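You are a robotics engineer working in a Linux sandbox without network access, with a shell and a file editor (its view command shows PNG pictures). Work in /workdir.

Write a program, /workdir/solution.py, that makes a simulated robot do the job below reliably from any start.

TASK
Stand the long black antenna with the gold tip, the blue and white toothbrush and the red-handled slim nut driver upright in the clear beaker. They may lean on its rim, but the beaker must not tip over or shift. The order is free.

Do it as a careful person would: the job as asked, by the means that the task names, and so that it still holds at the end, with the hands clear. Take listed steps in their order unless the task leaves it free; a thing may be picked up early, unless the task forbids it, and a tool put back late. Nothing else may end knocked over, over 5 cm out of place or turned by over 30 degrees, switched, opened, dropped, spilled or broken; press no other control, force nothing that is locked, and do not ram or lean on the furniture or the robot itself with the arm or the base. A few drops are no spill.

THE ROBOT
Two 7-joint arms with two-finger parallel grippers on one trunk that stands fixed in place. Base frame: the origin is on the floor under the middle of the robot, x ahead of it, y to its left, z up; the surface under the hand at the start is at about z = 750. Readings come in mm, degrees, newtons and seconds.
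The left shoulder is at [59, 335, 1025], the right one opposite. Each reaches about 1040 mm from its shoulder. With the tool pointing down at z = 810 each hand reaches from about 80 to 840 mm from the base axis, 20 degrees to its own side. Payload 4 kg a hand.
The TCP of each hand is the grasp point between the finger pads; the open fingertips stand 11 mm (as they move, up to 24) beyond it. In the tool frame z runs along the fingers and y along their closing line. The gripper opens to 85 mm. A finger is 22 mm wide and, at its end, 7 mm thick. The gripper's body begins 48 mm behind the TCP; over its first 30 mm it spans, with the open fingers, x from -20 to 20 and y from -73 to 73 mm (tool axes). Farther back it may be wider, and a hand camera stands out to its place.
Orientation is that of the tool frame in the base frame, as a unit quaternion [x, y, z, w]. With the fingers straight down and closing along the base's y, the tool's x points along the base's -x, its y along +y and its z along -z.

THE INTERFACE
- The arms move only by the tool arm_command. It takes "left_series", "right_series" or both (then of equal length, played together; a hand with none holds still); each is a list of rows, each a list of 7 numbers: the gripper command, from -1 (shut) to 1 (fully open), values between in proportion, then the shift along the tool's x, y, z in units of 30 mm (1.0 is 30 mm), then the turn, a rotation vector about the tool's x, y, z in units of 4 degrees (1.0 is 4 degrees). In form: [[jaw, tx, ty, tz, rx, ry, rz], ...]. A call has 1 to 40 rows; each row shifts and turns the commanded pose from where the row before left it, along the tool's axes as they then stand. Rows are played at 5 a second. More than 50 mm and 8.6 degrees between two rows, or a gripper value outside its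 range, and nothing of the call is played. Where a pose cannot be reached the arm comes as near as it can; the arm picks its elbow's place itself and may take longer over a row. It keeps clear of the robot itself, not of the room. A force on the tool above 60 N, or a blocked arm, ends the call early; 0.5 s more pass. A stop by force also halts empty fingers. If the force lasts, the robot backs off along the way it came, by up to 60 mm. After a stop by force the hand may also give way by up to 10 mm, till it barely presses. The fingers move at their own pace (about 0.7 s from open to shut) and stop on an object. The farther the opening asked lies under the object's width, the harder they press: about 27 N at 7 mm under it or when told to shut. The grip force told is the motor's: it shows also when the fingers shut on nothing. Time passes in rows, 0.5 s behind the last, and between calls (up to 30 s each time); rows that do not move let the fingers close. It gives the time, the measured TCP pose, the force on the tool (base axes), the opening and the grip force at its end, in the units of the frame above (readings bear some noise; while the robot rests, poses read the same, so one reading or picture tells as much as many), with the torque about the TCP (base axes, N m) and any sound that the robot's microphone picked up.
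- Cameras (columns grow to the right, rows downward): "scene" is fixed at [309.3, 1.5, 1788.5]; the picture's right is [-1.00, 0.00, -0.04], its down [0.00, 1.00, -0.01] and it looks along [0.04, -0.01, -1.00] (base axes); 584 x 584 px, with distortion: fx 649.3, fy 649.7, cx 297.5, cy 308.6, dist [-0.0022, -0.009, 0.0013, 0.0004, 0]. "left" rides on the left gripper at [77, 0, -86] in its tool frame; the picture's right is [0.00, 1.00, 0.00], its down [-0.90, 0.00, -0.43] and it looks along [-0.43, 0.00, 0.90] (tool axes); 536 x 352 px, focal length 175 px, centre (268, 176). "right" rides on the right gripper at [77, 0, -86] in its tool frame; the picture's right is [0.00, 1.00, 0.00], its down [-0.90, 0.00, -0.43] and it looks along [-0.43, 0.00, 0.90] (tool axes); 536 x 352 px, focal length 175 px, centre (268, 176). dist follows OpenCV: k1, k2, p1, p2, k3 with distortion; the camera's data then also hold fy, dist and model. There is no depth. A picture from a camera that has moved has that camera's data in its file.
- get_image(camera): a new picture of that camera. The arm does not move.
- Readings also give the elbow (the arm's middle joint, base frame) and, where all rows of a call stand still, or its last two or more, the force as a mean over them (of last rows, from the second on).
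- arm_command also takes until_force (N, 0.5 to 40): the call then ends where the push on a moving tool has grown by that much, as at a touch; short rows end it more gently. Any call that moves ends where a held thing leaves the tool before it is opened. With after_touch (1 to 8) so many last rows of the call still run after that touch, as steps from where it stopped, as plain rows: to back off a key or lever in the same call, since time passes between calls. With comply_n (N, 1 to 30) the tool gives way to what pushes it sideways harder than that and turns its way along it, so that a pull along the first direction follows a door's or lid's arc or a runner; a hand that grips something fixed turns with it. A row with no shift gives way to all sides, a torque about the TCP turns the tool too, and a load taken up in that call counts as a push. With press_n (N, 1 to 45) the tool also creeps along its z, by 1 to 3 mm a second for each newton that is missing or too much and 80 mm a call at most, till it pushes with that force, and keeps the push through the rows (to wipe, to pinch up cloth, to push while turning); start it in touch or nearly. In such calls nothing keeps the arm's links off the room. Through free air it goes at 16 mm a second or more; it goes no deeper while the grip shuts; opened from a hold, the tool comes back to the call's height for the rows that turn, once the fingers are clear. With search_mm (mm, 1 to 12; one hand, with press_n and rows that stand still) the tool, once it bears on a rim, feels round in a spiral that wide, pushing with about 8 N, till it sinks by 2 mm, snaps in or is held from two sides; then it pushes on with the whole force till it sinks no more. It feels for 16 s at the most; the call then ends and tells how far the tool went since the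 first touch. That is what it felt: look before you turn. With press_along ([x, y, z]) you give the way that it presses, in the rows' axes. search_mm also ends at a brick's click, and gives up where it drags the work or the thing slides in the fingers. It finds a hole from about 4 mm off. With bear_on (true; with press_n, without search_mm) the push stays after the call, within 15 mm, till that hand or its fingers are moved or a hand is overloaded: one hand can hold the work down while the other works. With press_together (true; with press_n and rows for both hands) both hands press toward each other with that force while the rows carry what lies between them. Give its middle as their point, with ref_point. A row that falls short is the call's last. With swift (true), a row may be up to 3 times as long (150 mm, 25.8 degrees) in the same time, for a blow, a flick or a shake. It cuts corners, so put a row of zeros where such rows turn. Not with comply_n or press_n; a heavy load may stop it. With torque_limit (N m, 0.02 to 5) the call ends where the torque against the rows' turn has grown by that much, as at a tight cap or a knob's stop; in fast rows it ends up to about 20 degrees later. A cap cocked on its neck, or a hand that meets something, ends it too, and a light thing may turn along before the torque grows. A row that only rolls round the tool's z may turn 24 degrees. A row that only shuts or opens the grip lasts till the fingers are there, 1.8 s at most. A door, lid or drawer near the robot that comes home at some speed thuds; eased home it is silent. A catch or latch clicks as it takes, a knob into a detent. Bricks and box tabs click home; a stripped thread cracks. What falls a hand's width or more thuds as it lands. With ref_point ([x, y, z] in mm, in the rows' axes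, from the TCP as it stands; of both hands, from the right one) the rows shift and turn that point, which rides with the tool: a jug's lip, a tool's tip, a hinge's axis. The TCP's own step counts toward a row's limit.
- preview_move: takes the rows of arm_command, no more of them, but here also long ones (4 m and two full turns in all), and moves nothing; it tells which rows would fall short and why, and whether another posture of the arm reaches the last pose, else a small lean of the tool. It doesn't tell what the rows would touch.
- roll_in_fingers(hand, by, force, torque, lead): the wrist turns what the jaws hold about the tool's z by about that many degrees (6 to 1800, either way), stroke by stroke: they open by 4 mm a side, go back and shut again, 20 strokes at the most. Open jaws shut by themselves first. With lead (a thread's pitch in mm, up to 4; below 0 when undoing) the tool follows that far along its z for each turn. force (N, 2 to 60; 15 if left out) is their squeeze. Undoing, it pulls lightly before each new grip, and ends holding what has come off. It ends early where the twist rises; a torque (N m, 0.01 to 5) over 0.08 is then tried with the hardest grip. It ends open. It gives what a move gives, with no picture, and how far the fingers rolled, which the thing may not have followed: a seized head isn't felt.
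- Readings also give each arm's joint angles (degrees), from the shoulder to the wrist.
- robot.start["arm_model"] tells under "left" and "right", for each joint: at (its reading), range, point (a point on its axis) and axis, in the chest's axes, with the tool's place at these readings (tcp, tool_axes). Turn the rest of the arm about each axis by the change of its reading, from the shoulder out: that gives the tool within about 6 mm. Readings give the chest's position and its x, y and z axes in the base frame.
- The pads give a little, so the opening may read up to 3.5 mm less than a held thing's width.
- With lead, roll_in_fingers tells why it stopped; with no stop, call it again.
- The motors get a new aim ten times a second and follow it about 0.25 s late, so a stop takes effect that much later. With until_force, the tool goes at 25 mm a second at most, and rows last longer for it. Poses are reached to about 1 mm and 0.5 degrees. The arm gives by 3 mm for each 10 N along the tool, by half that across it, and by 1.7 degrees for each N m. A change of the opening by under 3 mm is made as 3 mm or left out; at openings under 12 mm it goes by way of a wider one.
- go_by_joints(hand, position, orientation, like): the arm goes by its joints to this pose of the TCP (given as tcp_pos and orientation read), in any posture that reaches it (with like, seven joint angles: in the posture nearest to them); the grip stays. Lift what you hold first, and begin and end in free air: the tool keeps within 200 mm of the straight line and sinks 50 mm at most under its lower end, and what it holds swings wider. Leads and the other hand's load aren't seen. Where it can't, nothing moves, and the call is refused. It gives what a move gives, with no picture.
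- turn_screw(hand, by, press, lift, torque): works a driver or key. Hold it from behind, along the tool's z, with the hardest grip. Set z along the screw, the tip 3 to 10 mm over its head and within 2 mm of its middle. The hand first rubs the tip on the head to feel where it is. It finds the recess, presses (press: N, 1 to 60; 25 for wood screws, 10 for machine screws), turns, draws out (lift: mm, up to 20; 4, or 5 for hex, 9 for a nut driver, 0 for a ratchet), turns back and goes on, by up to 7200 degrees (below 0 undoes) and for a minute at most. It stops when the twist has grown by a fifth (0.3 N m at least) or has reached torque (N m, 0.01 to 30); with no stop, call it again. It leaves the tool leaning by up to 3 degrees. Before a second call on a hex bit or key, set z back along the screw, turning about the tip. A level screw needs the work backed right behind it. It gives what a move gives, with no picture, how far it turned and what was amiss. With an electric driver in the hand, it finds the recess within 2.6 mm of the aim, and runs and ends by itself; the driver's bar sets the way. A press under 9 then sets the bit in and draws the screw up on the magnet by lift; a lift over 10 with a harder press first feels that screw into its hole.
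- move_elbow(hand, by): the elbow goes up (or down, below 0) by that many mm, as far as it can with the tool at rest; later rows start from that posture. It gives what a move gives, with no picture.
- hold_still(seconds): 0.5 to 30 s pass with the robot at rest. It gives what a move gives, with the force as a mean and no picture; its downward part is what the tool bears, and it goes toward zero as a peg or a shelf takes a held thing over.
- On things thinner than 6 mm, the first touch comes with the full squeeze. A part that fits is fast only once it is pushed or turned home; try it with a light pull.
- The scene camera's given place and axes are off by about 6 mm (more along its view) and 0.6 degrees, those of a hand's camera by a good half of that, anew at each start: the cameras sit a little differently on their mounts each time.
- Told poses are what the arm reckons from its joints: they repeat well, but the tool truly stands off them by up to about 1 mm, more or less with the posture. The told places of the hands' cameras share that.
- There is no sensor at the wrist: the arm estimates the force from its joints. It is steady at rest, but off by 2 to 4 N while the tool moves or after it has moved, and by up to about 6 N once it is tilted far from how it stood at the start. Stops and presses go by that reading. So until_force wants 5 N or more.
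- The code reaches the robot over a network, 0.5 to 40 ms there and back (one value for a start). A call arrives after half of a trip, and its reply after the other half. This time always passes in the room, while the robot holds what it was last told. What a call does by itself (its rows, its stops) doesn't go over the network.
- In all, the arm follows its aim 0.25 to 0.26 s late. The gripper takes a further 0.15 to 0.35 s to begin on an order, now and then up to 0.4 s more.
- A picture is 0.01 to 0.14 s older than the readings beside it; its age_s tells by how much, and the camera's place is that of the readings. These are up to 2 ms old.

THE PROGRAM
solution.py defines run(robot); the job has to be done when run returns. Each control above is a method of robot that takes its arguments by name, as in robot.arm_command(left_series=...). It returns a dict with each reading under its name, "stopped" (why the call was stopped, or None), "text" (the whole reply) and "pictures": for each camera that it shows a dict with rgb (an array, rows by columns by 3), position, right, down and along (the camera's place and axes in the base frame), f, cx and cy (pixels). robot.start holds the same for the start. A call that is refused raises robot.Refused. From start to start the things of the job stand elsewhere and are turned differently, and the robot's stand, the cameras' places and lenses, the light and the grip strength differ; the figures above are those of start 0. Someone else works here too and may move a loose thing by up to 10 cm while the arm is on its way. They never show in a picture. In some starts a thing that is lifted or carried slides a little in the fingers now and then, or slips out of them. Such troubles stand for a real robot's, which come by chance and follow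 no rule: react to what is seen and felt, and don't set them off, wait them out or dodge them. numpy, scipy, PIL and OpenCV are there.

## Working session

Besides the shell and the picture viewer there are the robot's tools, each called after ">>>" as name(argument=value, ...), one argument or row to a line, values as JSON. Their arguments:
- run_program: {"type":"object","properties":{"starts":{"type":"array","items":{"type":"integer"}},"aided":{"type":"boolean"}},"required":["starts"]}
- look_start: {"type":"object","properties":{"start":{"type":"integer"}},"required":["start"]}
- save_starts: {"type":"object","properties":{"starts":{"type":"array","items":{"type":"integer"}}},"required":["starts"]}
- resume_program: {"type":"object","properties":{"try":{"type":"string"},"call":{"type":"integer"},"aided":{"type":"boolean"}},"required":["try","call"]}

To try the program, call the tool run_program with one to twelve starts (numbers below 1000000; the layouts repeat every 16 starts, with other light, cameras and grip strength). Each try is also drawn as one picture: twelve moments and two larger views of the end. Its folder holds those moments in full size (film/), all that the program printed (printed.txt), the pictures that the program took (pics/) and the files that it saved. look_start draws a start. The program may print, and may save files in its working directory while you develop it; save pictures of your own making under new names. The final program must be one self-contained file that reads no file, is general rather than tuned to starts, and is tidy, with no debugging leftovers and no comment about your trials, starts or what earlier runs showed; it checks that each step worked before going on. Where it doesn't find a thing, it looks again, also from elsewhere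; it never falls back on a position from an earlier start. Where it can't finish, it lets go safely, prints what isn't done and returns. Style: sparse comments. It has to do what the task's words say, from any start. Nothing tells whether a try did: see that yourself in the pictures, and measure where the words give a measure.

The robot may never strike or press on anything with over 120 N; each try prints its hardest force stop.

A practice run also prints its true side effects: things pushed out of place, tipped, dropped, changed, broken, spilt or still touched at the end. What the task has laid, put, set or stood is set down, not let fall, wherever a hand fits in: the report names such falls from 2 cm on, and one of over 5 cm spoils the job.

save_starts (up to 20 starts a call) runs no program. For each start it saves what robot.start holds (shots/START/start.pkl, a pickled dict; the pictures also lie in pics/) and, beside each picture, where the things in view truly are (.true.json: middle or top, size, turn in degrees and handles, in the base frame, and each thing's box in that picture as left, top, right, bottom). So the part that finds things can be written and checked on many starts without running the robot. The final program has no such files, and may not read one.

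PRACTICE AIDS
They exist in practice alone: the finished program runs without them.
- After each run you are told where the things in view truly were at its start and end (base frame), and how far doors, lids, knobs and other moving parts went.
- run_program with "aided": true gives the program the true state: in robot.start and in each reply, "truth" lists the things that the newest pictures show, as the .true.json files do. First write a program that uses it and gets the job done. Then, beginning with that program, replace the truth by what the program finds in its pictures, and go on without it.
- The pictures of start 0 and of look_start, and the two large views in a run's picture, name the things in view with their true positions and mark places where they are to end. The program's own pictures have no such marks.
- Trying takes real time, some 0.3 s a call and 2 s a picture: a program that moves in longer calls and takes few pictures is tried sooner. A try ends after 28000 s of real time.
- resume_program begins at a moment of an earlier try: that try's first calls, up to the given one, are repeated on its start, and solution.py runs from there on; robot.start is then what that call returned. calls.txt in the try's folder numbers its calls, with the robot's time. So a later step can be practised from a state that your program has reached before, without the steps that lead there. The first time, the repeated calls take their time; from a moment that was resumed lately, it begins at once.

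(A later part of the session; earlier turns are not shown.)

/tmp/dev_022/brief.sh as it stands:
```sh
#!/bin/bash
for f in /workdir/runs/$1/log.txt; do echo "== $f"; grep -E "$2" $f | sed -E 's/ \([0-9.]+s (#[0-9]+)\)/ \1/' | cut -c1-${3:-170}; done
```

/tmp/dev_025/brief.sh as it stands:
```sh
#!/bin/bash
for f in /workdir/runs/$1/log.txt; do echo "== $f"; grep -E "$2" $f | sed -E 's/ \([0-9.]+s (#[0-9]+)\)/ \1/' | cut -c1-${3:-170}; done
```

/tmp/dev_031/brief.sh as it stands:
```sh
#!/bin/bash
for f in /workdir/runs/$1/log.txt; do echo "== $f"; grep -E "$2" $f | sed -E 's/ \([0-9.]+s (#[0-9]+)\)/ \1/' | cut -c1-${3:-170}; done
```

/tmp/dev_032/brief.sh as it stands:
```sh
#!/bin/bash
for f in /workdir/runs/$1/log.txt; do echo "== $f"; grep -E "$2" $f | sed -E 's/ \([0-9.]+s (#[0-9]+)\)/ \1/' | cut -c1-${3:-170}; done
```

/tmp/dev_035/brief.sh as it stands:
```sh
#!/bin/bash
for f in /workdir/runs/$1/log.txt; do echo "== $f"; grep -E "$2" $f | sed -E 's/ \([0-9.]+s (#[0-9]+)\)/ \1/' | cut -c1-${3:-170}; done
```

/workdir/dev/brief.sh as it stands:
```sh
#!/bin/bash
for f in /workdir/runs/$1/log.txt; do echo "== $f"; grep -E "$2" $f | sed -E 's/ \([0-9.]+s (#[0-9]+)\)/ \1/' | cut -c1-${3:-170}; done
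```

>>> run_program(
  starts=[358,359,360,361,362,363,364,365,366,367,368,369],
)

```text
start 358: the program ran to its end; ended at 503 s after 211 calls; force stops 0; side effects: none; picture: runs/039_start358/film.png
truly, at the start (base frame, mm): toothbrush middle [554.0, 119.0, 758.0], turned 13.0 degrees; beaker middle [588.0, -127.0, 785.0], turned -15.0 degrees; nut driver middle [524.0, -23.0, 759.0], turned -163.0 degrees; long antenna middle [605.0, 256.0, 755.0], turned 32.0 degrees; front right bare motor middle [662.0, -284.0, 771.0], turned to -0.0 degrees (shut 0.0, open 360.0); third head strap link middle [720.0, -90.0, 762.0], turned to -0.0 degrees (shut -60.0, open 60.0); second head strap link middle [733.0, -119.0, 762.0], turned to -0.0 degrees (shut -60.0, open 60.0); sponge middle [390.0, -380.0, 766.0]; first head strap link middle [759.0, -134.0, 762.0], turned to -0.0 degrees (shut -60.0, open 60.0); fourth head strap link middle [741.0, -64.0, 762.0], turned to -0.0 degrees (shut -60.0, open 60.0); spiral cable wrap middle [758.0, -102.0, 756.0], turned 112.0 degrees; fifth head strap link middle [776.0, -57.0, 762.0], turned to -0.0 degrees (shut -60.0, open 60.0); rear right bare motor middle [804.0, -238.0, 771.0], turned to -0.0 degrees (shut 0.0, open 360.0); bare quadcopter middle [765.0, -338.0, 780.0], turned -162.0 degrees; dish cloth middle [449.0, 520.0, 751.0], its own corners [[584.0, 681.0, 751.0], [290.0, 654.0, 752.0], [312.0, 361.0, 751.0], [610.0, 383.0, 752.0]], 100% lying open; sixth head strap link middle [808.0, -62.0, 762.0], turned to -0.0 degrees (shut -60.0, open 60.0)
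truly, at the end (base frame, mm): toothbrush middle [555.0, -117.0, 842.0], turned -175.0 degrees; beaker middle [588.0, -127.0, 785.0], turned -16.0 degrees; nut driver middle [593.0, -140.0, 831.0], turned 98.0 degrees; long antenna middle [617.0, -92.0, 854.0], turned -122.0 degrees; cleaning dish middle [390.0, -530.0, 763.0], turned 180.0 degrees; pliers middle [422.0, -680.0, 758.0], turned -100.0 degrees; dish cloth middle [449.0, 520.0, 751.0], its own corners [[584.0, 681.0, 751.0], [290.0, 654.0, 752.0], [312.0, 361.0, 751.0], [610.0, 383.0, 752.0]], 100% lying open; sponge middle [390.0, -380.0, 766.0]
truly, parts that move: front right bare motor turns from 0 (shut) to 360 (open) degrees: -0 at the start, -0 to -0 on the way, -0 at the end; third head strap link turns from -60 (shut) to 60 (open) degrees: -0 at the start, -0 to -0 on the way, -0 at the end; second head strap link turns from -60 (shut) to 60 (open) degrees: -0 at the start, -0 to -0 on the way, -0 at the end; first head strap link turns from -60 (shut) to 60 (open) degrees: -0 at the start, -0 to -0 on the way, -0 at the end; fourth head strap link turns from -60 (shut) to 60 (open) degrees: -0 at the start, -0 to -0 on the way, -0 at the end; fifth head strap link turns from -60 (shut) to 60 (open) degrees: -0 at the start, -0 to -0 on the way, -0 at the end; rear right bare motor turns from 0 (shut) to 360 (open) degrees: -0 at the start, -0 to -0 on the way, -0 at the end; sixth head strap link turns from -60 (shut) to 60 (open) degrees: -0 at the start, -0 to -0 on the way, -0 at the end
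All three stand in the beaker.

start 359: the program ran to its end; ended at 501 s after 219 calls; force stops 0; side effects: none; picture: runs/039_start359/film.png
truly, at the start (base frame, mm): toothbrush middle [526.0, -181.0, 758.0], turned -82.0 degrees; beaker middle [344.0, -146.0, 785.0], turned 105.0 degrees; nut driver middle [349.0, -59.0, 759.0], turned -5.0 degrees; long antenna middle [544.0, 218.0, 755.0], turned 59.0 degrees; front right bare motor middle [612.0, -284.0, 771.0], turned to -0.0 degrees (shut 0.0, open 360.0); sponge middle [340.0, -380.0, 766.0]; third head strap link middle [670.0, -90.0, 762.0], turned to -0.0 degrees (shut -60.0, open 60.0); fourth head strap link middle [691.0, -64.0, 762.0], turned to -0.0 degrees (shut -60.0, open 60.0); second head strap link middle [683.0, -119.0, 762.0], turned to -0.0 degrees (shut -60.0, open 60.0); fifth head strap link middle [726.0, -57.0, 762.0], turned to -0.0 degrees (shut -60.0, open 60.0); first head strap link middle [709.0, -134.0, 762.0], turned to -0.0 degrees (shut -60.0, open 60.0)
truly, at the end (base frame, mm): toothbrush middle [322.0, -123.0, 841.0], turned 149.0 degrees; beaker middle [344.0, -146.0, 785.0], turned 105.0 degrees; nut driver middle [335.0, -158.0, 831.0], turned -62.0 degrees; long antenna middle [389.0, -151.0, 855.0], turned -176.0 degrees; cleaning dish middle [340.0, -530.0, 763.0], turned 180.0 degrees; pliers middle [372.0, -680.0, 758.0], turned -100.0 degrees; dish cloth middle [399.0, 520.0, 751.0], its own corners [[534.0, 681.0, 751.0], [240.0, 654.0, 752.0], [262.0, 361.0, 751.0], [560.0, 383.0, 752.0]], 100% lying open; sponge middle [340.0, -380.0, 766.0]
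truly, parts that move: front right bare motor turns from 0 (shut) to 360 (open) degrees: -0 at the start, -0 to -0 on the way, -0 at the end; third head strap link turns from -60 (shut) to 60 (open) degrees: -0 at the start, -0 to -0 on the way, -0 at the end; fourth head strap link turns from -60 (shut) to 60 (open) degrees: -0 at the start, -0 to -0 on the way, -0 at the end; second head strap link turns from -60 (shut) to 60 (open) degrees: -0 at the start, -0 to -0 on the way, -0 at the end; fifth head strap link turns from -60 (shut) to 60 (open) degrees: -0 at the start, -0 to -0 on the way, -0 at the end; first head strap link turns from -60 (shut) to 60 (open) degrees: -0 at the start, -0 to -0 on the way, -0 at the end; rear right bare motor turns from 0 (shut) to 360 (open) degrees: -0 at the start, -0 to -0 on the way, -0 at the end; sixth head strap link turns from -60 (shut) to 60 (open) degrees: -0 at the start, -0 to -0 on the way, -0 at the end
All three stand in the beaker.

start 360: the program ran to its end; ended at 580 s after 254 calls; force stops 0; side effects: none; picture: runs/039_start360/film.png
truly, at the start (base frame, mm): toothbrush middle [515.0, -112.0, 758.0], turned 158.0 degrees; beaker middle [665.0, -174.0, 785.0], turned 80.0 degrees; nut driver middle [660.0, 100.0, 759.0], turned 61.0 degrees; long antenna middle [719.0, 336.0, 755.0], turned -84.0 degrees; third head strap link middle [720.0, -140.0, 762.0], turned to -0.0 degrees (shut -60.0, open 60.0); second head strap link middle [733.0, -169.0, 762.0], turned to -0.0 degrees (shut -60.0, open 60.0); front right bare motor middle [662.0, -334.0, 771.0], turned to -0.0 degrees (shut 0.0, open 360.0); fourth head strap link middle [741.0, -114.0, 762.0], turned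 to -0.0 degrees (shut -60.0, open 60.0); first head strap link middle [759.0, -184.0, 762.0], turned to -0.0 degrees (shut -60.0, open 60.0); spiral cable wrap middle [758.0, -152.0, 756.0], turned 112.0 degrees; fifth head strap link middle [776.0, -107.0, 762.0], turned to -0.0 degrees (shut -60.0, open 60.0); sixth head strap link middle [808.0, -112.0, 762.0], turned to -0.0 degrees (shut -60.0, open 60.0); sponge middle [390.0, -430.0, 766.0]; rear right bare motor middle [804.0, -288.0, 771.0], turned to -0.0 degrees (shut 0.0, open 360.0); seventh head strap link middle [838.0, -102.0, 761.0], turned to -0.0 degrees (shut -60.0, open 60.0); bare quadcopter middle [765.0, -388.0, 780.0], turned -162.0 degrees
truly, at the end (base frame, mm): toothbrush middle [633.0, -158.0, 839.0], turned 158.0 degrees; beaker middle [665.0, -174.0, 785.0], turned 80.0 degrees; nut driver middle [671.0, -189.0, 831.0], turned 164.0 degrees; long antenna middle [706.0, -152.0, 854.0], turned -144.0 degrees; cleaning dish middle [390.0, -580.0, 763.0], turned 180.0 degrees; sponge middle [390.0, -430.0, 766.0]; pliers middle [422.0, -730.0, 758.0], turned -100.0 degrees; dish cloth middle [449.0, 470.0, 751.0], its own corners [[584.0, 631.0, 751.0], [290.0, 604.0, 752.0], [312.0, 311.0, 751.0], [610.0, 333.0, 752.0]], 100% lying open
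truly, parts that move: third head strap link turns from -60 (shut) to 60 (open) degrees: -0 at the start, -0 to -0 on the way, -0 at the end; second head strap link turns from -60 (shut) to 60 (open) degrees: -0 at the start, -0 to -0 on the way, -0 at the end; front right bare motor turns from 0 (shut) to 360 (open) degrees: -0 at the start, -0 to -0 on the way, -0 at the end; fourth head strap link turns from -60 (shut) to 60 (open) degrees: -0 at the start, -0 to -0 on the way, -0 at the end; first head strap link turns from -60 (shut) to 60 (open) degrees: -0 at the start, -0 to -0 on the way, -0 at the end; fifth head strap link turns from -60 (shut) to 60 (open) degrees: -0 at the start, -0 to -0 on the way, -0 at the end; sixth head strap link turns from -60 (shut) to 60 (open) degrees: -0 at the start, -0 to -0 on the way, -0 at the end; rear right bare motor turns from 0 (shut) to 360 (open) degrees: -0 at the start, -0 to -0 on the way, -0 at the end
All three stand in the beaker.

start 361: the program ran to its end; ended at 512 s after 221 calls; force stops 0; side effects: none; picture: runs/039_start361/film.png
truly, at the start (base frame, mm): toothbrush middle [495.0, 25.0, 758.0], turned -79.0 degrees; beaker middle [432.0, -197.0, 785.0], turned -121.0 degrees; nut driver middle [262.0, 313.0, 759.0], turned -111.0 degrees; long antenna middle [483.0, 258.0, 755.0], turned 24.0 degrees; dish cloth middle [399.0, 570.0, 751.0], its own corners [[534.0, 731.0, 751.0], [240.0, 704.0, 752.0], [262.0, 411.0, 751.0], [560.0, 433.0, 752.0]], 100% lying open
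truly, at the end (base frame, mm): toothbrush middle [403.0, -183.0, 845.0], turned 155.0 degrees; beaker middle [432.0, -197.0, 785.0], turned -121.0 degrees; nut driver middle [437.0, -208.0, 831.0], turned 16.0 degrees; long antenna middle [478.0, -199.0, 854.0], turned 165.0 degrees; pliers middle [372.0, -630.0, 758.0], turned -100.0 degrees; cleaning dish middle [340.0, -480.0, 763.0], turned 180.0 degrees; dish cloth middle [399.0, 570.0, 751.0], its own corners [[534.0, 731.0, 751.0], [240.0, 704.0, 752.0], [262.0, 411.0, 751.0], [560.0, 433.0, 752.0]], 100% lying open; sponge middle [340.0, -330.0, 766.0]
truly, parts that move: front right bare motor turns from 0 (shut) to 360 (open) degrees: -0 at the start, -0 to -0 on the way, -0 at the end; front left bare motor turns from 0 (shut) to 360 (open) degrees: 0 at the start, 0 to 0 on the way, 0 at the end; second head strap link turns from -60 (shut) to 60 (open) degrees: -0 at the start, -0 to -0 on the way, -0 at the end; third head strap link turns from -60 (shut) to 60 (open) degrees: -0 at the start, -0 to -0 on the way, -0 at the end; first head strap link turns from -60 (shut) to 60 (open) degrees: -0 at the start, -0 to -0 on the way, -0 at the end; rear right bare motor turns from 0 (shut) to 360 (open) degrees: -0 at the start, -0 to -0 on the way, -0 at the end; fourth head strap link turns from -60 (shut) to 60 (open) degrees: -0 at the start, -0 to -0 on the way, -0 at the end; rear left bare motor turns from 0 (shut) to 360 (open) degrees: 0 at the start, 0 to 0 on the way, 0 at the end
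All three stand in the beaker.

start 362: the program ran to its end; ended at 773 s after 339 calls; force stops 0; side effects: none; picture: runs/039_start362/film.png
truly, at the start (base frame, mm): toothbrush middle [529.0, 109.0, 758.0], turned 83.0 degrees; beaker middle [421.0, -62.0, 785.0], turned 50.0 degrees; nut driver middle [396.0, 260.0, 759.0], turned -95.0 degrees; long antenna middle [306.0, 175.0, 755.0], turned -84.0 degrees; dish cloth middle [399.0, 520.0, 751.0], its own corners [[534.0, 681.0, 751.0], [240.0, 654.0, 752.0], [262.0, 361.0, 751.0], [560.0, 383.0, 752.0]], 100% lying open; third head strap link middle [670.0, -90.0, 762.0], turned to -0.0 degrees (shut -60.0, open 60.0); second head strap link middle [683.0, -119.0, 762.0], turned to -0.0 degrees (shut -60.0, open 60.0); fourth head strap link middle [691.0, -64.0, 762.0], turned to -0.0 degrees (shut -60.0, open 60.0); front right bare motor middle [612.0, -284.0, 771.0], turned to -0.0 degrees (shut 0.0, open 360.0); first head strap link middle [709.0, -134.0, 762.0], turned to -0.0 degrees (shut -60.0, open 60.0); spiral cable wrap middle [708.0, -102.0, 756.0], turned 112.0 degrees
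truly, at the end (base frame, mm): toothbrush middle [452.0, -66.0, 844.0], turned -10.0 degrees; beaker middle [420.0, -62.0, 785.0], turned 49.0 degrees; nut driver middle [413.0, -52.0, 831.0], turned 164.0 degrees; long antenna middle [389.0, -94.0, 855.0], turned 62.0 degrees; cleaning dish middle [340.0, -530.0, 763.0], turned 180.0 degrees; pliers middle [372.0, -680.0, 758.0], turned -100.0 degrees; dish cloth middle [399.0, 520.0, 751.0], its own corners [[534.0, 681.0, 751.0], [240.0, 654.0, 752.0], [262.0, 361.0, 751.0], [560.0, 383.0, 752.0]], 100% lying open; sponge middle [340.0, -380.0, 766.0]
truly, parts that move: third head strap link turns from -60 (shut) to 60 (open) degrees: -0 at the start, -0 to -0 on the way, -0 at the end; second head strap link turns from -60 (shut) to 60 (open) degrees: -0 at the start, -0 to -0 on the way, -0 at the end; fourth head strap link turns from -60 (shut) to 60 (open) degrees: -0 at the start, -0 to -0 on the way, -0 at the end; front right bare motor turns from 0 (shut) to 360 (open) degrees: -0 at the start, -0 to -0 on the way, -0 at the end; first head strap link turns from -60 (shut) to 60 (open) degrees: -0 at the start, -0 to -0 on the way, -0 at the end; fifth head strap link turns from -60 (shut) to 60 (open) degrees: -0 at the start, -0 to -0 on the way, -0 at the end; sixth head strap link turns from -60 (shut) to 60 (open) degrees: -0 at the start, -0 to -0 on the way, -0 at the end; seventh head strap link turns from -60 (shut) to 60 (open) degrees: -0 at the start, -0 to -0 on the way, -0 at the end
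Setback: the toothbrush is not in the fingers
Setback: the toothbrush is not in the fingers
All three stand in the beaker.

start 363: the program ran to its end; ended at 777 s after 341 calls; force stops 0; side effects: none; picture: runs/039_start363/film.png
truly, at the start (base frame, mm): toothbrush middle [317.0, 36.0, 758.0], turned 92.0 degrees; beaker middle [517.0, -248.0, 785.0], turned 3.0 degrees; nut driver middle [446.0, 210.0, 759.0], turned -121.0 degrees; long antenna middle [511.0, -2.0, 755.0], turned -132.0 degrees
truly, at the end (base frame, mm): toothbrush middle [484.0, -231.0, 839.0], turned 159.0 degrees; beaker middle [517.0, -248.0, 785.0], turned 3.0 degrees; nut driver middle [522.0, -263.0, 831.0], turned 46.0 degrees; long antenna middle [557.0, -224.0, 854.0], turned -136.0 degrees; cleaning dish middle [390.0, -580.0, 763.0], turned 180.0 degrees; sponge middle [390.0, -430.0, 766.0]; pliers middle [422.0, -730.0, 758.0], turned -100.0 degrees; dish cloth middle [449.0, 470.0, 751.0], its own corners [[584.0, 631.0, 751.0], [290.0, 604.0, 752.0], [312.0, 311.0, 751.0], [610.0, 333.0, 752.0]], 100% lying open
truly, parts that move: front right bare motor turns from 0 (shut) to 360 (open) degrees: -0 at the start, -0 to -0 on the way, -0 at the end; second head strap link turns from -60 (shut) to 60 (open) degrees: -0 at the start, -0 to -0 on the way, -0 at the end; third head strap link turns from -60 (shut) to 60 (open) degrees: -0 at the start, -0 to -0 on the way, -0 at the end; first head strap link turns from -60 (shut) to 60 (open) degrees: -0 at the start, -0 to -0 on the way, -0 at the end; rear right bare motor turns from 0 (shut) to 360 (open) degrees: -0 at the start, -0 to -0 on the way, -0 at the end; fourth head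 strap link turns from -60 (shut) to 60 (open) degrees: -0 at the start, -0 to -0 on the way, -0 at the end; front left bare motor turns from 0 (shut) to 360 (open) degrees: 0 at the start, 0 to 0 on the way, 0 at the end; fifth head strap link turns from -60 (shut) to 60 (open) degrees: -0 at the start, -0 to -0 on the way, -0 at the end
Setback: the nut driver is not in the fingers
Setback: the nut driver is not in the fingers
All three stand in the beaker.

start 364: the program ran to its end; ended at 515 s after 217 calls; force stops 0; side effects: none; picture: runs/039_start364/film.png
truly, at the start (base frame, mm): toothbrush middle [538.0, -105.0, 758.0], turned 123.0 degrees; beaker middle [388.0, -222.0, 785.0], turned 117.0 degrees; nut driver middle [257.0, 188.0, 759.0], turned -26.0 degrees; long antenna middle [622.0, 144.0, 755.0], turned -27.0 degrees; front right bare motor middle [612.0, -284.0, 771.0], turned to -0.0 degrees (shut 0.0, open 360.0); sponge middle [340.0, -380.0, 766.0]
truly, at the end (base frame, mm): toothbrush middle [366.0, -195.0, 843.0], turned 134.0 degrees; beaker middle [388.0, -222.0, 785.0], turned 117.0 degrees; nut driver middle [389.0, -234.0, 831.0], turned 35.0 degrees; long antenna middle [431.0, -237.0, 854.0], turned 124.0 degrees; cleaning dish middle [340.0, -530.0, 763.0], turned 180.0 degrees; pliers middle [372.0, -680.0, 758.0], turned -100.0 degrees; dish cloth middle [399.0, 520.0, 751.0], its own corners [[534.0, 681.0, 751.0], [240.0, 654.0, 752.0], [262.0, 361.0, 751.0], [560.0, 383.0, 752.0]], 100% lying open; sponge middle [340.0, -380.0, 766.0]
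truly, parts that move: front right bare motor turns from 0 (shut) to 360 (open) degrees: -0 at the start, -0 to -0 on the way, -0 at the end; third head strap link turns from -60 (shut) to 60 (open) degrees: -0 at the start, -0 to -0 on the way, -0 at the end; second head strap link turns from -60 (shut) to 60 (open) degrees: -0 at the start, -0 to -0 on the way, -0 at the end; first head strap link turns from -60 (shut) to 60 (open) degrees: -0 at the start, -0 to -0 on the way, -0 at the end; fourth head strap link turns from -60 (shut) to 60 (open) degrees: -0 at the start, -0 to -0 on the way, -0 at the end; rear right bare motor turns from 0 (shut) to 360 (open) degrees: -0 at the start, -0 to -0 on the way, -0 at the end; fifth head strap link turns from -60 (shut) to 60 (open) degrees: -0 at the start, -0 to -0 on the way, -0 at the end; front left bare motor turns from 0 (shut) to 360 (open) degrees: 0 at the start, 0 to 0 on the way, 0 at the end
All three stand in the beaker.

start 365: the program ran to its end; ended at 1342 s after 614 calls; force stops 0; side effects: none; picture: runs/039_start365/film.png
truly, at the start (base frame, mm): toothbrush middle [588.0, 42.0, 758.0], turned -180.0 degrees; beaker middle [362.0, 16.0, 785.0], turned 74.0 degrees; nut driver middle [375.0, 313.0, 759.0], turned -175.0 degrees; long antenna middle [586.0, 256.0, 755.0], turned -143.0 degrees; dish cloth middle [399.0, 570.0, 751.0], its own corners [[534.0, 731.0, 751.0], [240.0, 704.0, 752.0], [262.0, 411.0, 751.0], [560.0, 433.0, 752.0]], 100% lying open; sponge middle [340.0, -330.0, 766.0]
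truly, at the end (base frame, mm): toothbrush middle [333.0, 34.0, 840.0], turned 167.0 degrees; beaker middle [362.0, 16.0, 785.0], turned 74.0 degrees; nut driver middle [363.0, 2.0, 831.0], turned -67.0 degrees; long antenna middle [407.0, 22.0, 855.0], turned -178.0 degrees; pliers middle [372.0, -630.0, 758.0], turned -100.0 degrees; cleaning dish middle [340.0, -480.0, 763.0], turned 180.0 degrees; dish cloth middle [399.0, 570.0, 751.0], its own corners [[534.0, 731.0, 751.0], [240.0, 704.0, 752.0], [262.0, 411.0, 751.0], [560.0, 433.0, 752.0]], 100% lying open; alcohol bottle middle [440.0, -850.0, 824.0], turned 150.0 degrees; sponge middle [340.0, -330.0, 766.0]
truly, parts that move: front right bare motor turns from 0 (shut) to 360 (open) degrees: -0 at the start, -0 to -0 on the way, -0 at the end; second head strap link turns from -60 (shut) to 60 (open) degrees: -0 at the start, -0 to -0 on the way, -0 at the end; third head strap link turns from -60 (shut) to 60 (open) degrees: -0 at the start, -0 to -0 on the way, -0 at the end; first head strap link turns from -60 (shut) to 60 (open) degrees: -0 at the start, -0 to -0 on the way, -0 at the end; fourth head strap link turns from -60 (shut) to 60 (open) degrees: -0 at the start, -0 to -0 on the way, -0 at the end; rear right bare motor turns from 0 (shut) to 360 (open) degrees: -0 at the start, -0 to -0 on the way, -0 at the end; front left bare motor turns from 0 (shut) to 360 (open) degrees: 0 at the start, 0 to 0 on the way, 0 at the end; fifth head strap link turns from -60 (shut) to 60 (open) degrees: -0 at the start, -0 to -0 on the way, -0 at the end
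Setback: the nut driver is not in the fingers
Setback: the nut driver is not in the fingers
Setback: the toothbrush is not in the fingers
Setback: the toothbrush is not in the fingers
Setback: the toothbrush is not in the fingers
All three stand in the beaker.

start 366: the program ran to its end; ended at 505 s after 216 calls; force stops 0; side effects: none; picture: runs/039_start366/film.png
truly, at the start (base frame, mm): toothbrush middle [435.0, -207.0, 758.0], turned 64.0 degrees; beaker middle [281.0, -243.0, 785.0], turned 23.0 degrees; nut driver middle [618.0, 43.0, 759.0], turned -145.0 degrees; long antenna middle [358.0, 29.0, 755.0], turned 10.0 degrees; sponge middle [340.0, -380.0, 766.0]; front right bare motor middle [612.0, -284.0, 771.0], turned to -0.0 degrees (shut 0.0, open 360.0); cleaning dish middle [340.0, -530.0, 763.0], turned 180.0 degrees; front left bare motor middle [663.0, -442.0, 771.0], turned to 0.0 degrees (shut 0.0, open 360.0); bare quadcopter middle [715.0, -338.0, 780.0], turned -162.0 degrees; third head strap link middle [670.0, -90.0, 762.0], turned to -0.0 degrees (shut -60.0, open 60.0); fourth head strap link middle [691.0, -64.0, 762.0], turned to -0.0 degrees (shut -60.0, open 60.0); second head strap link middle [683.0, -119.0, 762.0], turned to -0.0 degrees (shut -60.0, open 60.0); fifth head strap link middle [726.0, -57.0, 762.0], turned to -0.0 degrees (shut -60.0, open 60.0); rear right bare motor middle [754.0, -238.0, 771.0], turned to -0.0 degrees (shut 0.0, open 360.0); spiral cable wrap middle [708.0, -102.0, 756.0], turned 112.0 degrees; first head strap link middle [709.0, -134.0, 762.0], turned to -0.0 degrees (shut -60.0, open 60.0)
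truly, at the end (base frame, mm): toothbrush middle [264.0, -212.0, 842.0], turned 117.0 degrees; beaker middle [281.0, -243.0, 785.0], turned 23.0 degrees; nut driver middle [276.0, -257.0, 831.0], turned -148.0 degrees; long antenna middle [325.0, -252.0, 855.0], turned 160.0 degrees; cleaning dish middle [340.0, -530.0, 763.0], turned 180.0 degrees; pliers middle [372.0, -680.0, 758.0], turned -100.0 degrees; dish cloth middle [399.0, 520.0, 751.0], its own corners [[534.0, 681.0, 751.0], [240.0, 654.0, 752.0], [262.0, 361.0, 751.0], [560.0, 383.0, 752.0]], 100% lying open; sponge middle [340.0, -380.0, 766.0]; lid middle [440.0, -900.0, 893.0], turned 150.0 degrees; alcohol bottle middle [440.0, -900.0, 824.0], turned 150.0 degrees
truly, parts that move: front right bare motor turns from 0 (shut) to 360 (open) degrees: -0 at the start, -0 to -0 on the way, -0 at the end; front left bare motor turns from 0 (shut) to 360 (open) degrees: 0 at the start, 0 to 0 on the way, 0 at the end; third head strap link turns from -60 (shut) to 60 (open) degrees: -0 at the start, -0 to -0 on the way, -0 at the end; fourth head strap link turns from -60 (shut) to 60 (open) degrees: -0 at the start, -0 to -0 on the way, -0 at the end; second head strap link turns from -60 (shut) to 60 (open) degrees: -0 at the start, -0 to -0 on the way, -0 at the end; fifth head strap link turns from -60 (shut) to 60 (open) degrees: -0 at the start, -0 to -0 on the way, -0 at the end; rear right bare motor turns from 0 (shut) to 360 (open) degrees: -0 at the start, -0 to -0 on the way, -0 at the end; first head strap link turns from -60 (shut) to 60 (open) degrees: -0 at the start, -0 to -0 on the way, -0 at the end
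All three stand in the beaker.

start 367: the program ran to its end; ended at 1317 s after 583 calls; force stops 0; side effects: none; picture: runs/039_start367/film.png
truly, at the start (base frame, mm): toothbrush middle [486.0, -168.0, 758.0], turned -106.0 degrees; beaker middle [308.0, -47.0, 785.0], turned 121.0 degrees; nut driver middle [368.0, 93.0, 759.0], turned -94.0 degrees; long antenna middle [586.0, 119.0, 755.0], turned -117.0 degrees; sponge middle [340.0, -180.0, 766.0]; front right bare motor middle [612.0, -84.0, 771.0], turned to -0.0 degrees (shut 0.0, open 360.0); cleaning dish middle [340.0, -330.0, 763.0], turned 180.0 degrees; front left bare motor middle [663.0, -242.0, 771.0], turned to 0.0 degrees (shut 0.0, open 360.0); third head strap link middle [670.0, 110.0, 762.0], turned to -0.0 degrees (shut -60.0, open 60.0); bare quadcopter middle [716.0, -138.0, 780.0], turned -162.0 degrees; fourth head strap link middle [691.0, 136.0, 762.0], turned to -0.0 degrees (shut -60.0, open 60.0); second head strap link middle [683.0, 81.0, 762.0], turned to -0.0 degrees (shut -60.0, open 60.0)
truly, at the end (base frame, mm): toothbrush middle [285.0, -57.0, 842.0], turned -94.0 degrees; beaker middle [303.0, -27.0, 785.0], turned 133.0 degrees; nut driver middle [318.0, -5.0, 821.0], turned 57.0 degrees; long antenna middle [347.0, -21.0, 855.0], turned 166.0 degrees; alcohol bottle middle [440.0, -700.0, 824.0], turned 150.0 degrees; pliers middle [372.0, -480.0, 758.0], turned -100.0 degrees; dish cloth middle [399.0, 720.0, 751.0], its own corners [[534.0, 881.0, 751.0], [240.0, 854.0, 752.0], [262.0, 561.0, 751.0], [560.0, 583.0, 752.0]], 100% lying open; cleaning dish middle [334.0, -307.0, 763.0], turned -168.0 degrees; third right small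 parts cabinet drawer middle [354.0, -955.0, 852.0], slid to 0.0 (shut 0.0, open 125.0)
truly, parts that move: front right bare motor turns from 0 (shut) to 360 (open) degrees: -0 at the start, -0 to -0 on the way, -0 at the end; front left bare motor turns from 0 (shut) to 360 (open) degrees: 0 at the start, 0 to 0 on the way, 0 at the end; third head strap link turns from -60 (shut) to 60 (open) degrees: -0 at the start, -0 to -0 on the way, -0 at the end; fourth head strap link turns from -60 (shut) to 60 (open) degrees: -0 at the start, -0 to -0 on the way, -0 at the end; second head strap link turns from -60 (shut) to 60 (open) degrees: -0 at the start, -0 to -0 on the way, -0 at the end; fifth head strap link turns from -60 (shut) to 60 (open) degrees: -0 at the start, -0 to -0 on the way, -0 at the end; first head strap link turns from -60 (shut) to 60 (open) degrees: -0 at the start, -0 to -0 on the way, -0 at the end; rear right bare motor turns from 0 (shut) to 360 (open) degrees: -0 at the start, -0 to -0 on the way, -0 at the end
Setback: the nut driver is not in the fingers
Setback: no way into the beaker for the nut driver
Setback: the antenna is not in the fingers
Setback: the antenna is not in the fingers
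All three stand in the beaker.

start 368: the program ran to its end; ended at 493 s after 203 calls; force stops 0; side effects: none; picture: runs/039_start368/film.png
truly, at the start (base frame, mm): toothbrush middle [336.0, 83.0, 758.0], turned -79.0 degrees; beaker middle [333.0, -63.0, 785.0], turned 81.0 degrees; nut driver middle [517.0, -124.0, 759.0], turned -83.0 degrees; long antenna middle [619.0, 91.0, 755.0], turned 97.0 degrees; front right bare motor middle [612.0, -284.0, 771.0], turned to -0.0 degrees (shut 0.0, open 360.0); second head strap link middle [683.0, -119.0, 762.0], turned to -0.0 degrees (shut -60.0, open 60.0); third head strap link middle [670.0, -90.0, 762.0], turned to -0.0 degrees (shut -60.0, open 60.0); sponge middle [340.0, -380.0, 766.0]; first head strap link middle [709.0, -134.0, 762.0], turned to -0.0 degrees (shut -60.0, open 60.0); bare quadcopter middle [715.0, -338.0, 780.0], turned -162.0 degrees; rear right bare motor middle [754.0, -238.0, 771.0], turned to -0.0 degrees (shut 0.0, open 360.0); fourth head strap link middle [691.0, -64.0, 762.0], turned to -0.0 degrees (shut -60.0, open 60.0); spiral cable wrap middle [708.0, -102.0, 756.0], turned 112.0 degrees; front left bare motor middle [663.0, -442.0, 771.0], turned to 0.0 degrees (shut 0.0, open 360.0); fifth head strap link middle [726.0, -57.0, 762.0], turned to -0.0 degrees (shut -60.0, open 60.0); sixth head strap link middle [758.0, -62.0, 762.0], turned to -0.0 degrees (shut -60.0, open 60.0)
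truly, at the end (base frame, mm): toothbrush middle [321.0, -31.0, 841.0], turned 126.0 degrees; beaker middle [333.0, -63.0, 785.0], turned 81.0 degrees; nut driver middle [329.0, -75.0, 831.0], turned -70.0 degrees; long antenna middle [377.0, -80.0, 854.0], turned 146.0 degrees; cleaning dish middle [340.0, -530.0, 763.0], turned 180.0 degrees; pliers middle [372.0, -680.0, 758.0], turned -100.0 degrees; dish cloth middle [399.0, 520.0, 751.0], its own corners [[534.0, 681.0, 751.0], [240.0, 654.0, 752.0], [262.0, 361.0, 751.0], [560.0, 383.0, 752.0]], 100% lying open; sponge middle [340.0, -380.0, 766.0]
truly, parts that move: front right bare motor turns from 0 (shut) to 360 (open) degrees: -0 at the start, -0 to -0 on the way, -0 at the end; second head strap link turns from -60 (shut) to 60 (open) degrees: -0 at the start, -0 to -0 on the way, -0 at the end; third head strap link turns from -60 (shut) to 60 (open) degrees: -0 at the start, -0 to -0 on the way, -0 at the end; first head strap link turns from -60 (shut) to 60 (open) degrees: -0 at the start, -0 to -0 on the way, -0 at the end; rear right bare motor turns from 0 (shut) to 360 (open) degrees: -0 at the start, -0 to -0 on the way, -0 at the end; fourth head strap link turns from -60 (shut) to 60 (open) degrees: -0 at the start, -0 to -0 on the way, -0 at the end; front left bare motor turns from 0 (shut) to 360 (open) degrees: 0 at the start, 0 to 0 on the way, 0 at the end; fifth head strap link turns from -60 (shut) to 60 (open) degrees: -0 at the start, -0 to -0 on the way, -0 at the end
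All three stand in the beaker.

start 369: the program ran to its end; ended at 1334 s after 609 calls; force stops 0; side effects: none; picture: runs/039_start369/film.png
truly, at the start (base frame, mm): toothbrush middle [503.0, -220.0, 758.0], turned -121.0 degrees; beaker middle [413.0, -16.0, 785.0], turned 115.0 degrees; nut driver middle [673.0, 69.0, 759.0], turned 97.0 degrees; long antenna middle [471.0, 284.0, 755.0], turned 9.0 degrees; sponge middle [340.0, -380.0, 766.0]; front right bare motor middle [612.0, -284.0, 771.0], turned to -0.0 degrees (shut 0.0, open 360.0); third head strap link middle [670.0, -90.0, 762.0], turned to -0.0 degrees (shut -60.0, open 60.0); second head strap link middle [683.0, -119.0, 762.0], turned to -0.0 degrees (shut -60.0, open 60.0); dish cloth middle [399.0, 520.0, 751.0], its own corners [[534.0, 681.0, 751.0], [240.0, 654.0, 752.0], [262.0, 361.0, 751.0], [560.0, 383.0, 752.0]], 100% lying open; first head strap link middle [709.0, -134.0, 762.0], turned to -0.0 degrees (shut -60.0, open 60.0); fourth head strap link middle [691.0, -64.0, 762.0], turned to -0.0 degrees (shut -60.0, open 60.0); spiral cable wrap middle [708.0, -102.0, 756.0], turned 112.0 degrees
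truly, at the end (base frame, mm): toothbrush middle [446.0, -13.0, 843.0], turned 9.0 degrees; beaker middle [413.0, -16.0, 785.0], turned 115.0 degrees; nut driver middle [405.0, -26.0, 832.0], turned -38.0 degrees; long antenna middle [364.0, -29.0, 834.0], turned 32.0 degrees; cleaning dish middle [340.0, -530.0, 763.0], turned 180.0 degrees; pliers middle [372.0, -680.0, 758.0], turned -100.0 degrees; dish cloth middle [399.0, 520.0, 751.0], its own corners [[534.0, 681.0, 751.0], [240.0, 654.0, 752.0], [262.0, 361.0, 751.0], [560.0, 383.0, 752.0]], 100% lying open; sponge middle [340.0, -380.0, 766.0]; alcohol bottle middle [440.0, -900.0, 824.0], turned 150.0 degrees
truly, parts that move: front right bare motor turns from 0 (shut) to 360 (open) degrees: -0 at the start, -0 to -0 on the way, -0 at the end; third head strap link turns from -60 (shut) to 60 (open) degrees: -0 at the start, -0 to -0 on the way, -0 at the end; second head strap link turns from -60 (shut) to 60 (open) degrees: -0 at the start, -0 to -0 on the way, -0 at the end; first head strap link turns from -60 (shut) to 60 (open) degrees: -0 at the start, -0 to -0 on the way, -0 at the end; fourth head strap link turns from -60 (shut) to 60 (open) degrees: -0 at the start, -0 to -0 on the way, -0 at the end; fifth head strap link turns from -60 (shut) to 60 (open) degrees: -0 at the start, -0 to -0 on the way, -0 at the end; sixth head strap link turns from -60 (shut) to 60 (open) degrees: -0 at the start, -0 to -0 on the way, -0 at the end; rear right bare motor turns from 0 (shut) to 360 (open) degrees: -0 at the start, -0 to -0 on the way, -0 at the end
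Setback: the nut driver is not in the fingers
Setback: the toothbrush is not in the fingers
Setback: the toothbrush is not in the fingers
Setback: the toothbrush is not in the fingers
Setback: the toothbrush is not in the fingers
Setback: the toothbrush is not in the fingers
All three stand in the beaker.
```

```bash
cd /workdir && dev/brief.sh '039_start367' "PRINT|STOP|BARRED|pick |plan |SLIP|resting|laying|any_grasp|across|has_moved|wide=True|lower|check_beaker beaker|find_beaker beaker|IN |check_hold False|way_clear" 190; dev/brief.sh '039_start369' "PRINT|STOP|BARRED|pick |SLIP|laying|any_grasp|across|has_moved|wide=True|lower|IN |check_hold False" 170
```

```text
== /workdir/runs/039_start367/log.txt
[  38] find_beaker beaker [307.6 -47. ]  mounts [array([ -1. ,   1. , -11.5]), array([ 0.6,  5.1, -6.4])] #17
[  81] plan nut driver (0.9, 'left', 118, 0, -1) #33
[ 126] pick nut driver True w5.7 F41.7 z23.9 #50
[ 134]   STOP 55 go_by_joints stopped (left hand): the held thing left the tool; the commanded pose is no | None
[ 134] SLIP nut driver mid [557. 164. 890.] axis [-0.1 -0.9  0.3]
[ 134] PRINT Setback: the nut driver is not in the fingers
[ 166] check_beaker beaker [307.7 -46.8]  #73
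[ 197] fit_resting nut driver q0.60 flat0.47 ends[[649.0, 77.0, 760.0], [516.0, -4.0, 765.0]]  #88
[ 197] plan nut driver (2.7, 'right', 118, 0, -1) #88
[ 241] pick nut driver True w7.3 F42.9 z23.8 #105
[ 268] check_hold False beaker [307.7 -46.8] w6.8  #120
[ 268] lower False foot[ -1.8 -14.1  91.3] lean0.4@-46 want foot[  0.  -13.7   6.3] lean2.0@-90 F[-6.6, 1.8, -0.5] #120
[ 310] check_beaker beaker [283.3 -33.5]  #140
[ 346] fit_held nut driver wide=True q0.37 -0.07 ev2.4 d[3.4 0.  2.1] r[ 0.   9.3 -0. ] mid[ 352.6 -169.2  937.7] foot[ 358.9 -179.6  860.7] lean9.0@121  #157
[ 346] PRINT Setback: no way into the beaker for the nut driver
[ 346] laying [435.   75.  774.6] #157
[ 377]   STOP 169 arm_command stopped in row 14 (right hand): the force on the tool changed by as much as | None
[ 406] fit_resting nut driver q0.61 flat0.59 ends[[470.0, -36.0, 759.0], [419.0, 111.0, 761.0]]  #185
[ 406] plan nut driver (1.5, 'left', 118, 12, 1) #185
[ 433] pick nut driver True w6.0 F41.7 z28.9 #195
[ 459] fit_held nut driver wide=True q0.44 0.38 ev3.0 d[-0.1  0.   6.6] r[ 0.1 -4.4  0.2] mid[350.2  67.3 934.2] foot[346.8  62.7 856.4] lean4.2@53  #209
[ 475] lower True foot[ -1.1 -14.9   2.8] lean1.6@-84 want foot[  0.  -13.7   6.3] lean2.0@-90 F[-3.7, -0.7, -3.7] #217
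      IN nut driver foot[ -0.2 -12.6   3.1] lean0.9@-110 mid[282.8 -46.7 831.1]  lost=[] #241
[ 527] check_beaker beaker [283.4 -32.8]  #241
[ 527] plan antenna (3.6, 'left', 115, 0, -1) #241
[ 585] pick antenna False w84.8 F0.1 #265
[ 585] plan antenna (3.6, 'left', 115, 0, -1) #265
[ 620] pick antenna True w6.8 F43.1 z24.1 #282
[ 664] lower False foot[15.1  2.4 47.9] lean1.7@41 want foot[13.2  2.3  6.6] lean9.2@10 F[-4.0, -1.5, -8.0] #303
[ 675]   STOP 308 go_by_joints stopped (left hand): the held thing left the tool; the commanded pose is no | None
[ 675] SLIP antenna mid [ 503.  283. 1030.] axis [-0.7 -0.5 -0.5]
[ 675] PRINT Setback: the antenna is not in the fingers
      IN nut driver foot[-11.1 -13.9   7. ] lean33.4@55 mid[315.2  -4.5 822.1]  lost=['antenna'] #329
[ 722] check_beaker beaker [301.7 -25.7]  #329
[ 764] fit_resting antenna q0.69 flat0.68 ends[[569.0, 307.0, 755.0], [429.0, 152.0, 754.0]]  #346
[ 764] plan antenna (5.7, 'right', 115, 0, -1) #346
[ 809] pick antenna True w6.8 F42.6 z23.4 #365
[ 812]   STOP 367 arm_command stopped in row 4 (right hand): the held thing left the tool; the commanded  | None
[ 812] SLIP antenna mid [491. 241. 821.] axis [-0.8 -0.6 -0. ]
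[ 812] PRINT Setback: the antenna is not in the fingers
      IN nut driver foot[-11.9 -12.7   7.1] lean35.1@54 mid[315.9  -2.1 821. ]  lost=['antenna'] #388
[ 851] check_beaker beaker [301.7 -25.8]  #388
[ 894] fit_resting antenna q0.69 flat0.69 ends[[563.0, 314.0, 754.0], [411.0, 171.0, 754.0]]  #406
[ 894] plan antenna (3.9, 'right', 115, 0, -1) #406
[ 941] pick antenna True w6.8 F42.3 z23.6 #425
[1002] lower True foot[13.4  1.1  1.6] lean9.1@5 want foot[13.4  1.2  6.6] lean9.2@5 F[-6.5, 3.3, 0.3] #452
      IN nut driver foot[-10.7 -16.2   7.2] lean35.7@56 mid[316.8  -4.6 820.5] 
      IN antenna foot[20.2  0.7  3.3] lean5.3@2 mid[333.2 -24.7 855.7]  lost=[] #471
[1042] check_beaker beaker [301.9 -26.1]  #471
[1042] plan toothbrush (7.8, 'right', 125, 0, -1) #471
[1073] pick toothbrush True w9.9 F44.4 z23.7 #482
[1106] check_hold False beaker [301.9 -26.1] w9.9  #498
[1106] lower False foot[-22.4  10.4  89.8] lean13.2@-158 want foot[-2.8 16.   6.9] lean15.6@-160 F[-6.9, 2.2, 1.9] #498
[1110] BARRED right [105] [[20.0, 62.0, 142.0, 109.0, 17.0, -83.0], [142.0, 214.0, 145.0, 138.0, 391.0, 293.0]]
      IN nut driver foot[ -5.7 -17.3   7.1] lean34.5@61 mid[317.7  -5.1 821.3] 
      IN antenna foot[19.8  2.6  3.4] lean5.7@-10 mid[333.5 -25.3 855.7]  lost=[] #521
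[1163] check_beaker beaker [302.1 -26.6]  #521
[1210] fit_held toothbrush wide=True q0.36 0.28 ev2.9 d[-8.7 -0.   0.8] r[ 0.  -2.1 -0. ] mid[ 310.8 -153.3  940.6] foot[ 323.8 -145.4  846.8] lean9.2@-149  #537
[1216] fit_held toothbrush wide=True q0.31 0.23 ev2.7 d[-2.2 -0.   3.7] r[ 0. -4. -0.] mid[264.8 -32.4 932.8] foot[276.4 -20.8 839.2] lean9.9@-135  #539
[1230]   STOP 545 arm_command stopped in row 7 (right hand): the force on the tool changed by as much as  | None
[1231] lower True foot[-9.2  5.8  5.8] lean10.8@-159 want foot[-9.7  5.   6.6] lean10.7@-160 F[-5.5, 3.7, 2.0] #546
      IN nut driver foot[-12.3 -17.    7.5] lean38.6@55 mid[318.1  -4.3 818.5] 
      IN antenna foot[18.8  2.3  3.5] lean7.3@-6 mid[335.7 -25.4 855.4] 
      IN toothbrush foot[ -7.8 -20.9   3.4] lean6.7@175 mid[283.4 -46.9 847.7]  lost=[] #576
[1290] check_beaker beaker [302.2 -26.9]  #576
[1318] PRINT All three stand in the beaker.
== /workdir/runs/039_start369/log.txt
[ 118] pick nut driver True w6.0 F26.7 z24.0 #47
[ 134]   STOP 55 go_by_joints stopped (left hand): the held thing left the tool; the commanded pose is no | None
[ 134] SLIP nut driver mid [482. 188. 934.] axis [ 0.7 -0.2  0.7]
[ 134] PRINT Setback: the nut driver is not in the fingers
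[ 216] pick nut driver True w6.0 F27.1 z23.9 #96
[ 257] lower True foot[ -8.3 -10.1   2.7] lean2.1@-131 want foot[ -8.8 -10.5   6.3] lean2.0@-130 F[-1.1, -1.1, 2.5] #116
      IN nut driver foot[-7.8 -9.2  3.1] lean0.9@-151 mid[404.3 -25.  831.1]  lost=[] #142
[ 342] pick antenna True w7.2 F28.6 z24.2 #156
[ 369] fit_held antenna wide=True q0.68 -0.05 ev9.3 d[-63.5 -12.5 -18.3] r[-116.8  -33.6  -17. ] mid[388.5 104.1 896.7] foot[362.2  60.1 807.3] lean30.8@59  #169
[ 394] fit_held antenna wide=True q0.54 0.12 ev6.8 d[-10.6  -3.5   0. ] r[-4.9 -3.2 -3.5] mid[450.1 116.1 947.9] foot[446.  118.3 845. ] lean3.3@-15  #181
[ 399] fit_held antenna wide=True q0.46 0.33 ev5.8 d[-7.3 -2.1  0.4] r[-6.4 -2.9 -1.8] mid[397.1  -2.4 935.5] foot[396.8   1.6 832.6] lean2.4@-63  #183
[ 415] lower True foot[-9.1 11.2  2.4] lean9.6@166 want foot[-8.9 10.7  6.6] lean9.6@165 F[-0.6, -2.2, -1.7] #189
      IN nut driver foot[-10.2  -9.4   3.3] lean2.6@29 mid[405.9 -22.8 831.2] 
      IN antenna foot[10.1 20.8  5. ] lean33.0@-148 mid[374.6 -24.8 840.5]  lost=[] #211
[ 506] pick toothbrush True w10.0 F28.7 z24.2 #231
[ 513]   STOP 234 go_by_joints stopped (right hand): the held thing left the tool; the commanded pose is n | None
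[ 513] SLIP toothbrush mid [ 505. -241.  874.] axis [-0.4 -0.9 -0.1]
[ 513] PRINT Setback: the toothbrush is not in the fingers
      IN nut driver foot[ -9.  -10.4   3. ] lean0.3@-48 mid[404.9 -26.2 831. ] 
      IN antenna foot[13.  19.4  5. ] lean34.4@-148 mid[375.8 -26.9 839.1]  lost=['toothbrush'] #253
[ 600] pick toothbrush True w10.0 F29.1 z24.0 #277
[ 631] has_moved antenna MOVED #292
[ 631] check_hold False beaker [413.7 -15.5] w10.0  #292
[ 631] lower False foot[14.6  6.1 90.7] lean7.7@58 want foot[ 7.2 -3.7  6.9] lean15.6@55 F[-1.5, -2.0, 0.0] #292
[ 638]   STOP 295 go_by_joints stopped (right hand): the held thing left the tool; the commanded pose is n | None
[ 638] SLIP toothbrush mid [ 457. -235.  957.] axis [-0.5  0.2  0.8]
[ 638] PRINT Setback: the toothbrush is not in the fingers
      IN nut driver foot[-9.2 -8.7  3.2] lean1.2@-77 mid[405.1 -25.8 831.1] 
      IN antenna foot[13.9 17.5  4.9] lean32.7@-151 mid[377.9 -25.6 840.7]  lost=['toothbrush'] #316
[ 759] pick toothbrush True w10.0 F29.1 z24.1 #348
[ 770]   STOP 354 go_by_joints stopped (left hand): the held thing left the tool; the commanded pose is no | None
[ 770] SLIP toothbrush mid [ 526. -138.  936.] axis [-0.7 -0.1  0.7]
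[ 770] PRINT Setback: the toothbrush is not in the fingers
      IN nut driver foot[-11.6  -8.8   3.1] lean1.0@-11 mid[403.  -24.7 831.1] 
      IN antenna foot[12.4 17.9  5. ] lean33.6@-148 mid[375.7 -27.9 839.9]  lost=['toothbrush'] #372
[ 890] pick toothbrush True w10.0 F29.0 z24.2 #406
[ 893]   STOP 408 arm_command stopped in row 5 (left hand): the held thing left the tool; the commanded p | None
[ 893] SLIP toothbrush mid [ 316. -231.  830.] axis [-0.6 -0.8  0. ]
[ 893] PRINT Setback: the toothbrush is not in the fingers
      IN nut driver foot[-8.5 -8.   3.3] lean2.0@-91 mid[405.3 -26.8 831.2] 
      IN antenna foot[13.5 20.4  5.1] lean34.9@-147 mid[376.5 -28.  838.6]  lost=['toothbrush'] #436
[1030] pick toothbrush True w11.5 F28.3 z24.4 #470
[1045]   STOP 477 go_by_joints stopped (left hand): the held thing left the tool; the commanded pose is no | None
[1045] SLIP toothbrush mid [610. -17. 940.] axis [-0.2 -0.8  0.5]
[1045] PRINT Setback: the toothbrush is not in the fingers
      IN nut driver foot[-9.1 -7.9  3.2] lean1.4@-58 mid[405.1 -24.8 831.2] 
      IN antenna foot[14.6 21.5  5. ] lean33.9@-148 mid[377.7 -24.6 839.6]  lost=['toothbrush'] #497
[1117] any_grasp toothbrush (1.4, 'right', 86, 0, 1, 0.0) #512
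[1142] pick toothbrush True w13.5 F28.3 z24.0 #524
[1145] laying [615.  -60.  776.1] #526
[1201] pick toothbrush True w11.5 F28.6 z24.1 #550
[1255]   STOP 576 arm_command stopped in row 9 (right hand): the force on the tool changed by as much as  | None
[1256] lower True foot[3.5 2.5 5.8] lean13.8@18 want foot[4.9 1.8 6.7] lean13.3@20 F[-3.4, 0.5, -0.7] #577
      IN nut driver foot[-10.1  -8.8   3.3] lean2.3@-53 mid[405.1 -27.6 831.2] 
      IN antenna foot[14.6 23.2  5.1] lean36.5@-143 mid[377.5 -29.8 837.2] 
      IN toothbrush foot[ 0.4 -0.1  4.1] lean19.6@9 mid[445.1 -11.4 843.5]  lost=[] #602
[1334] PRINT All three stand in the beaker.
```

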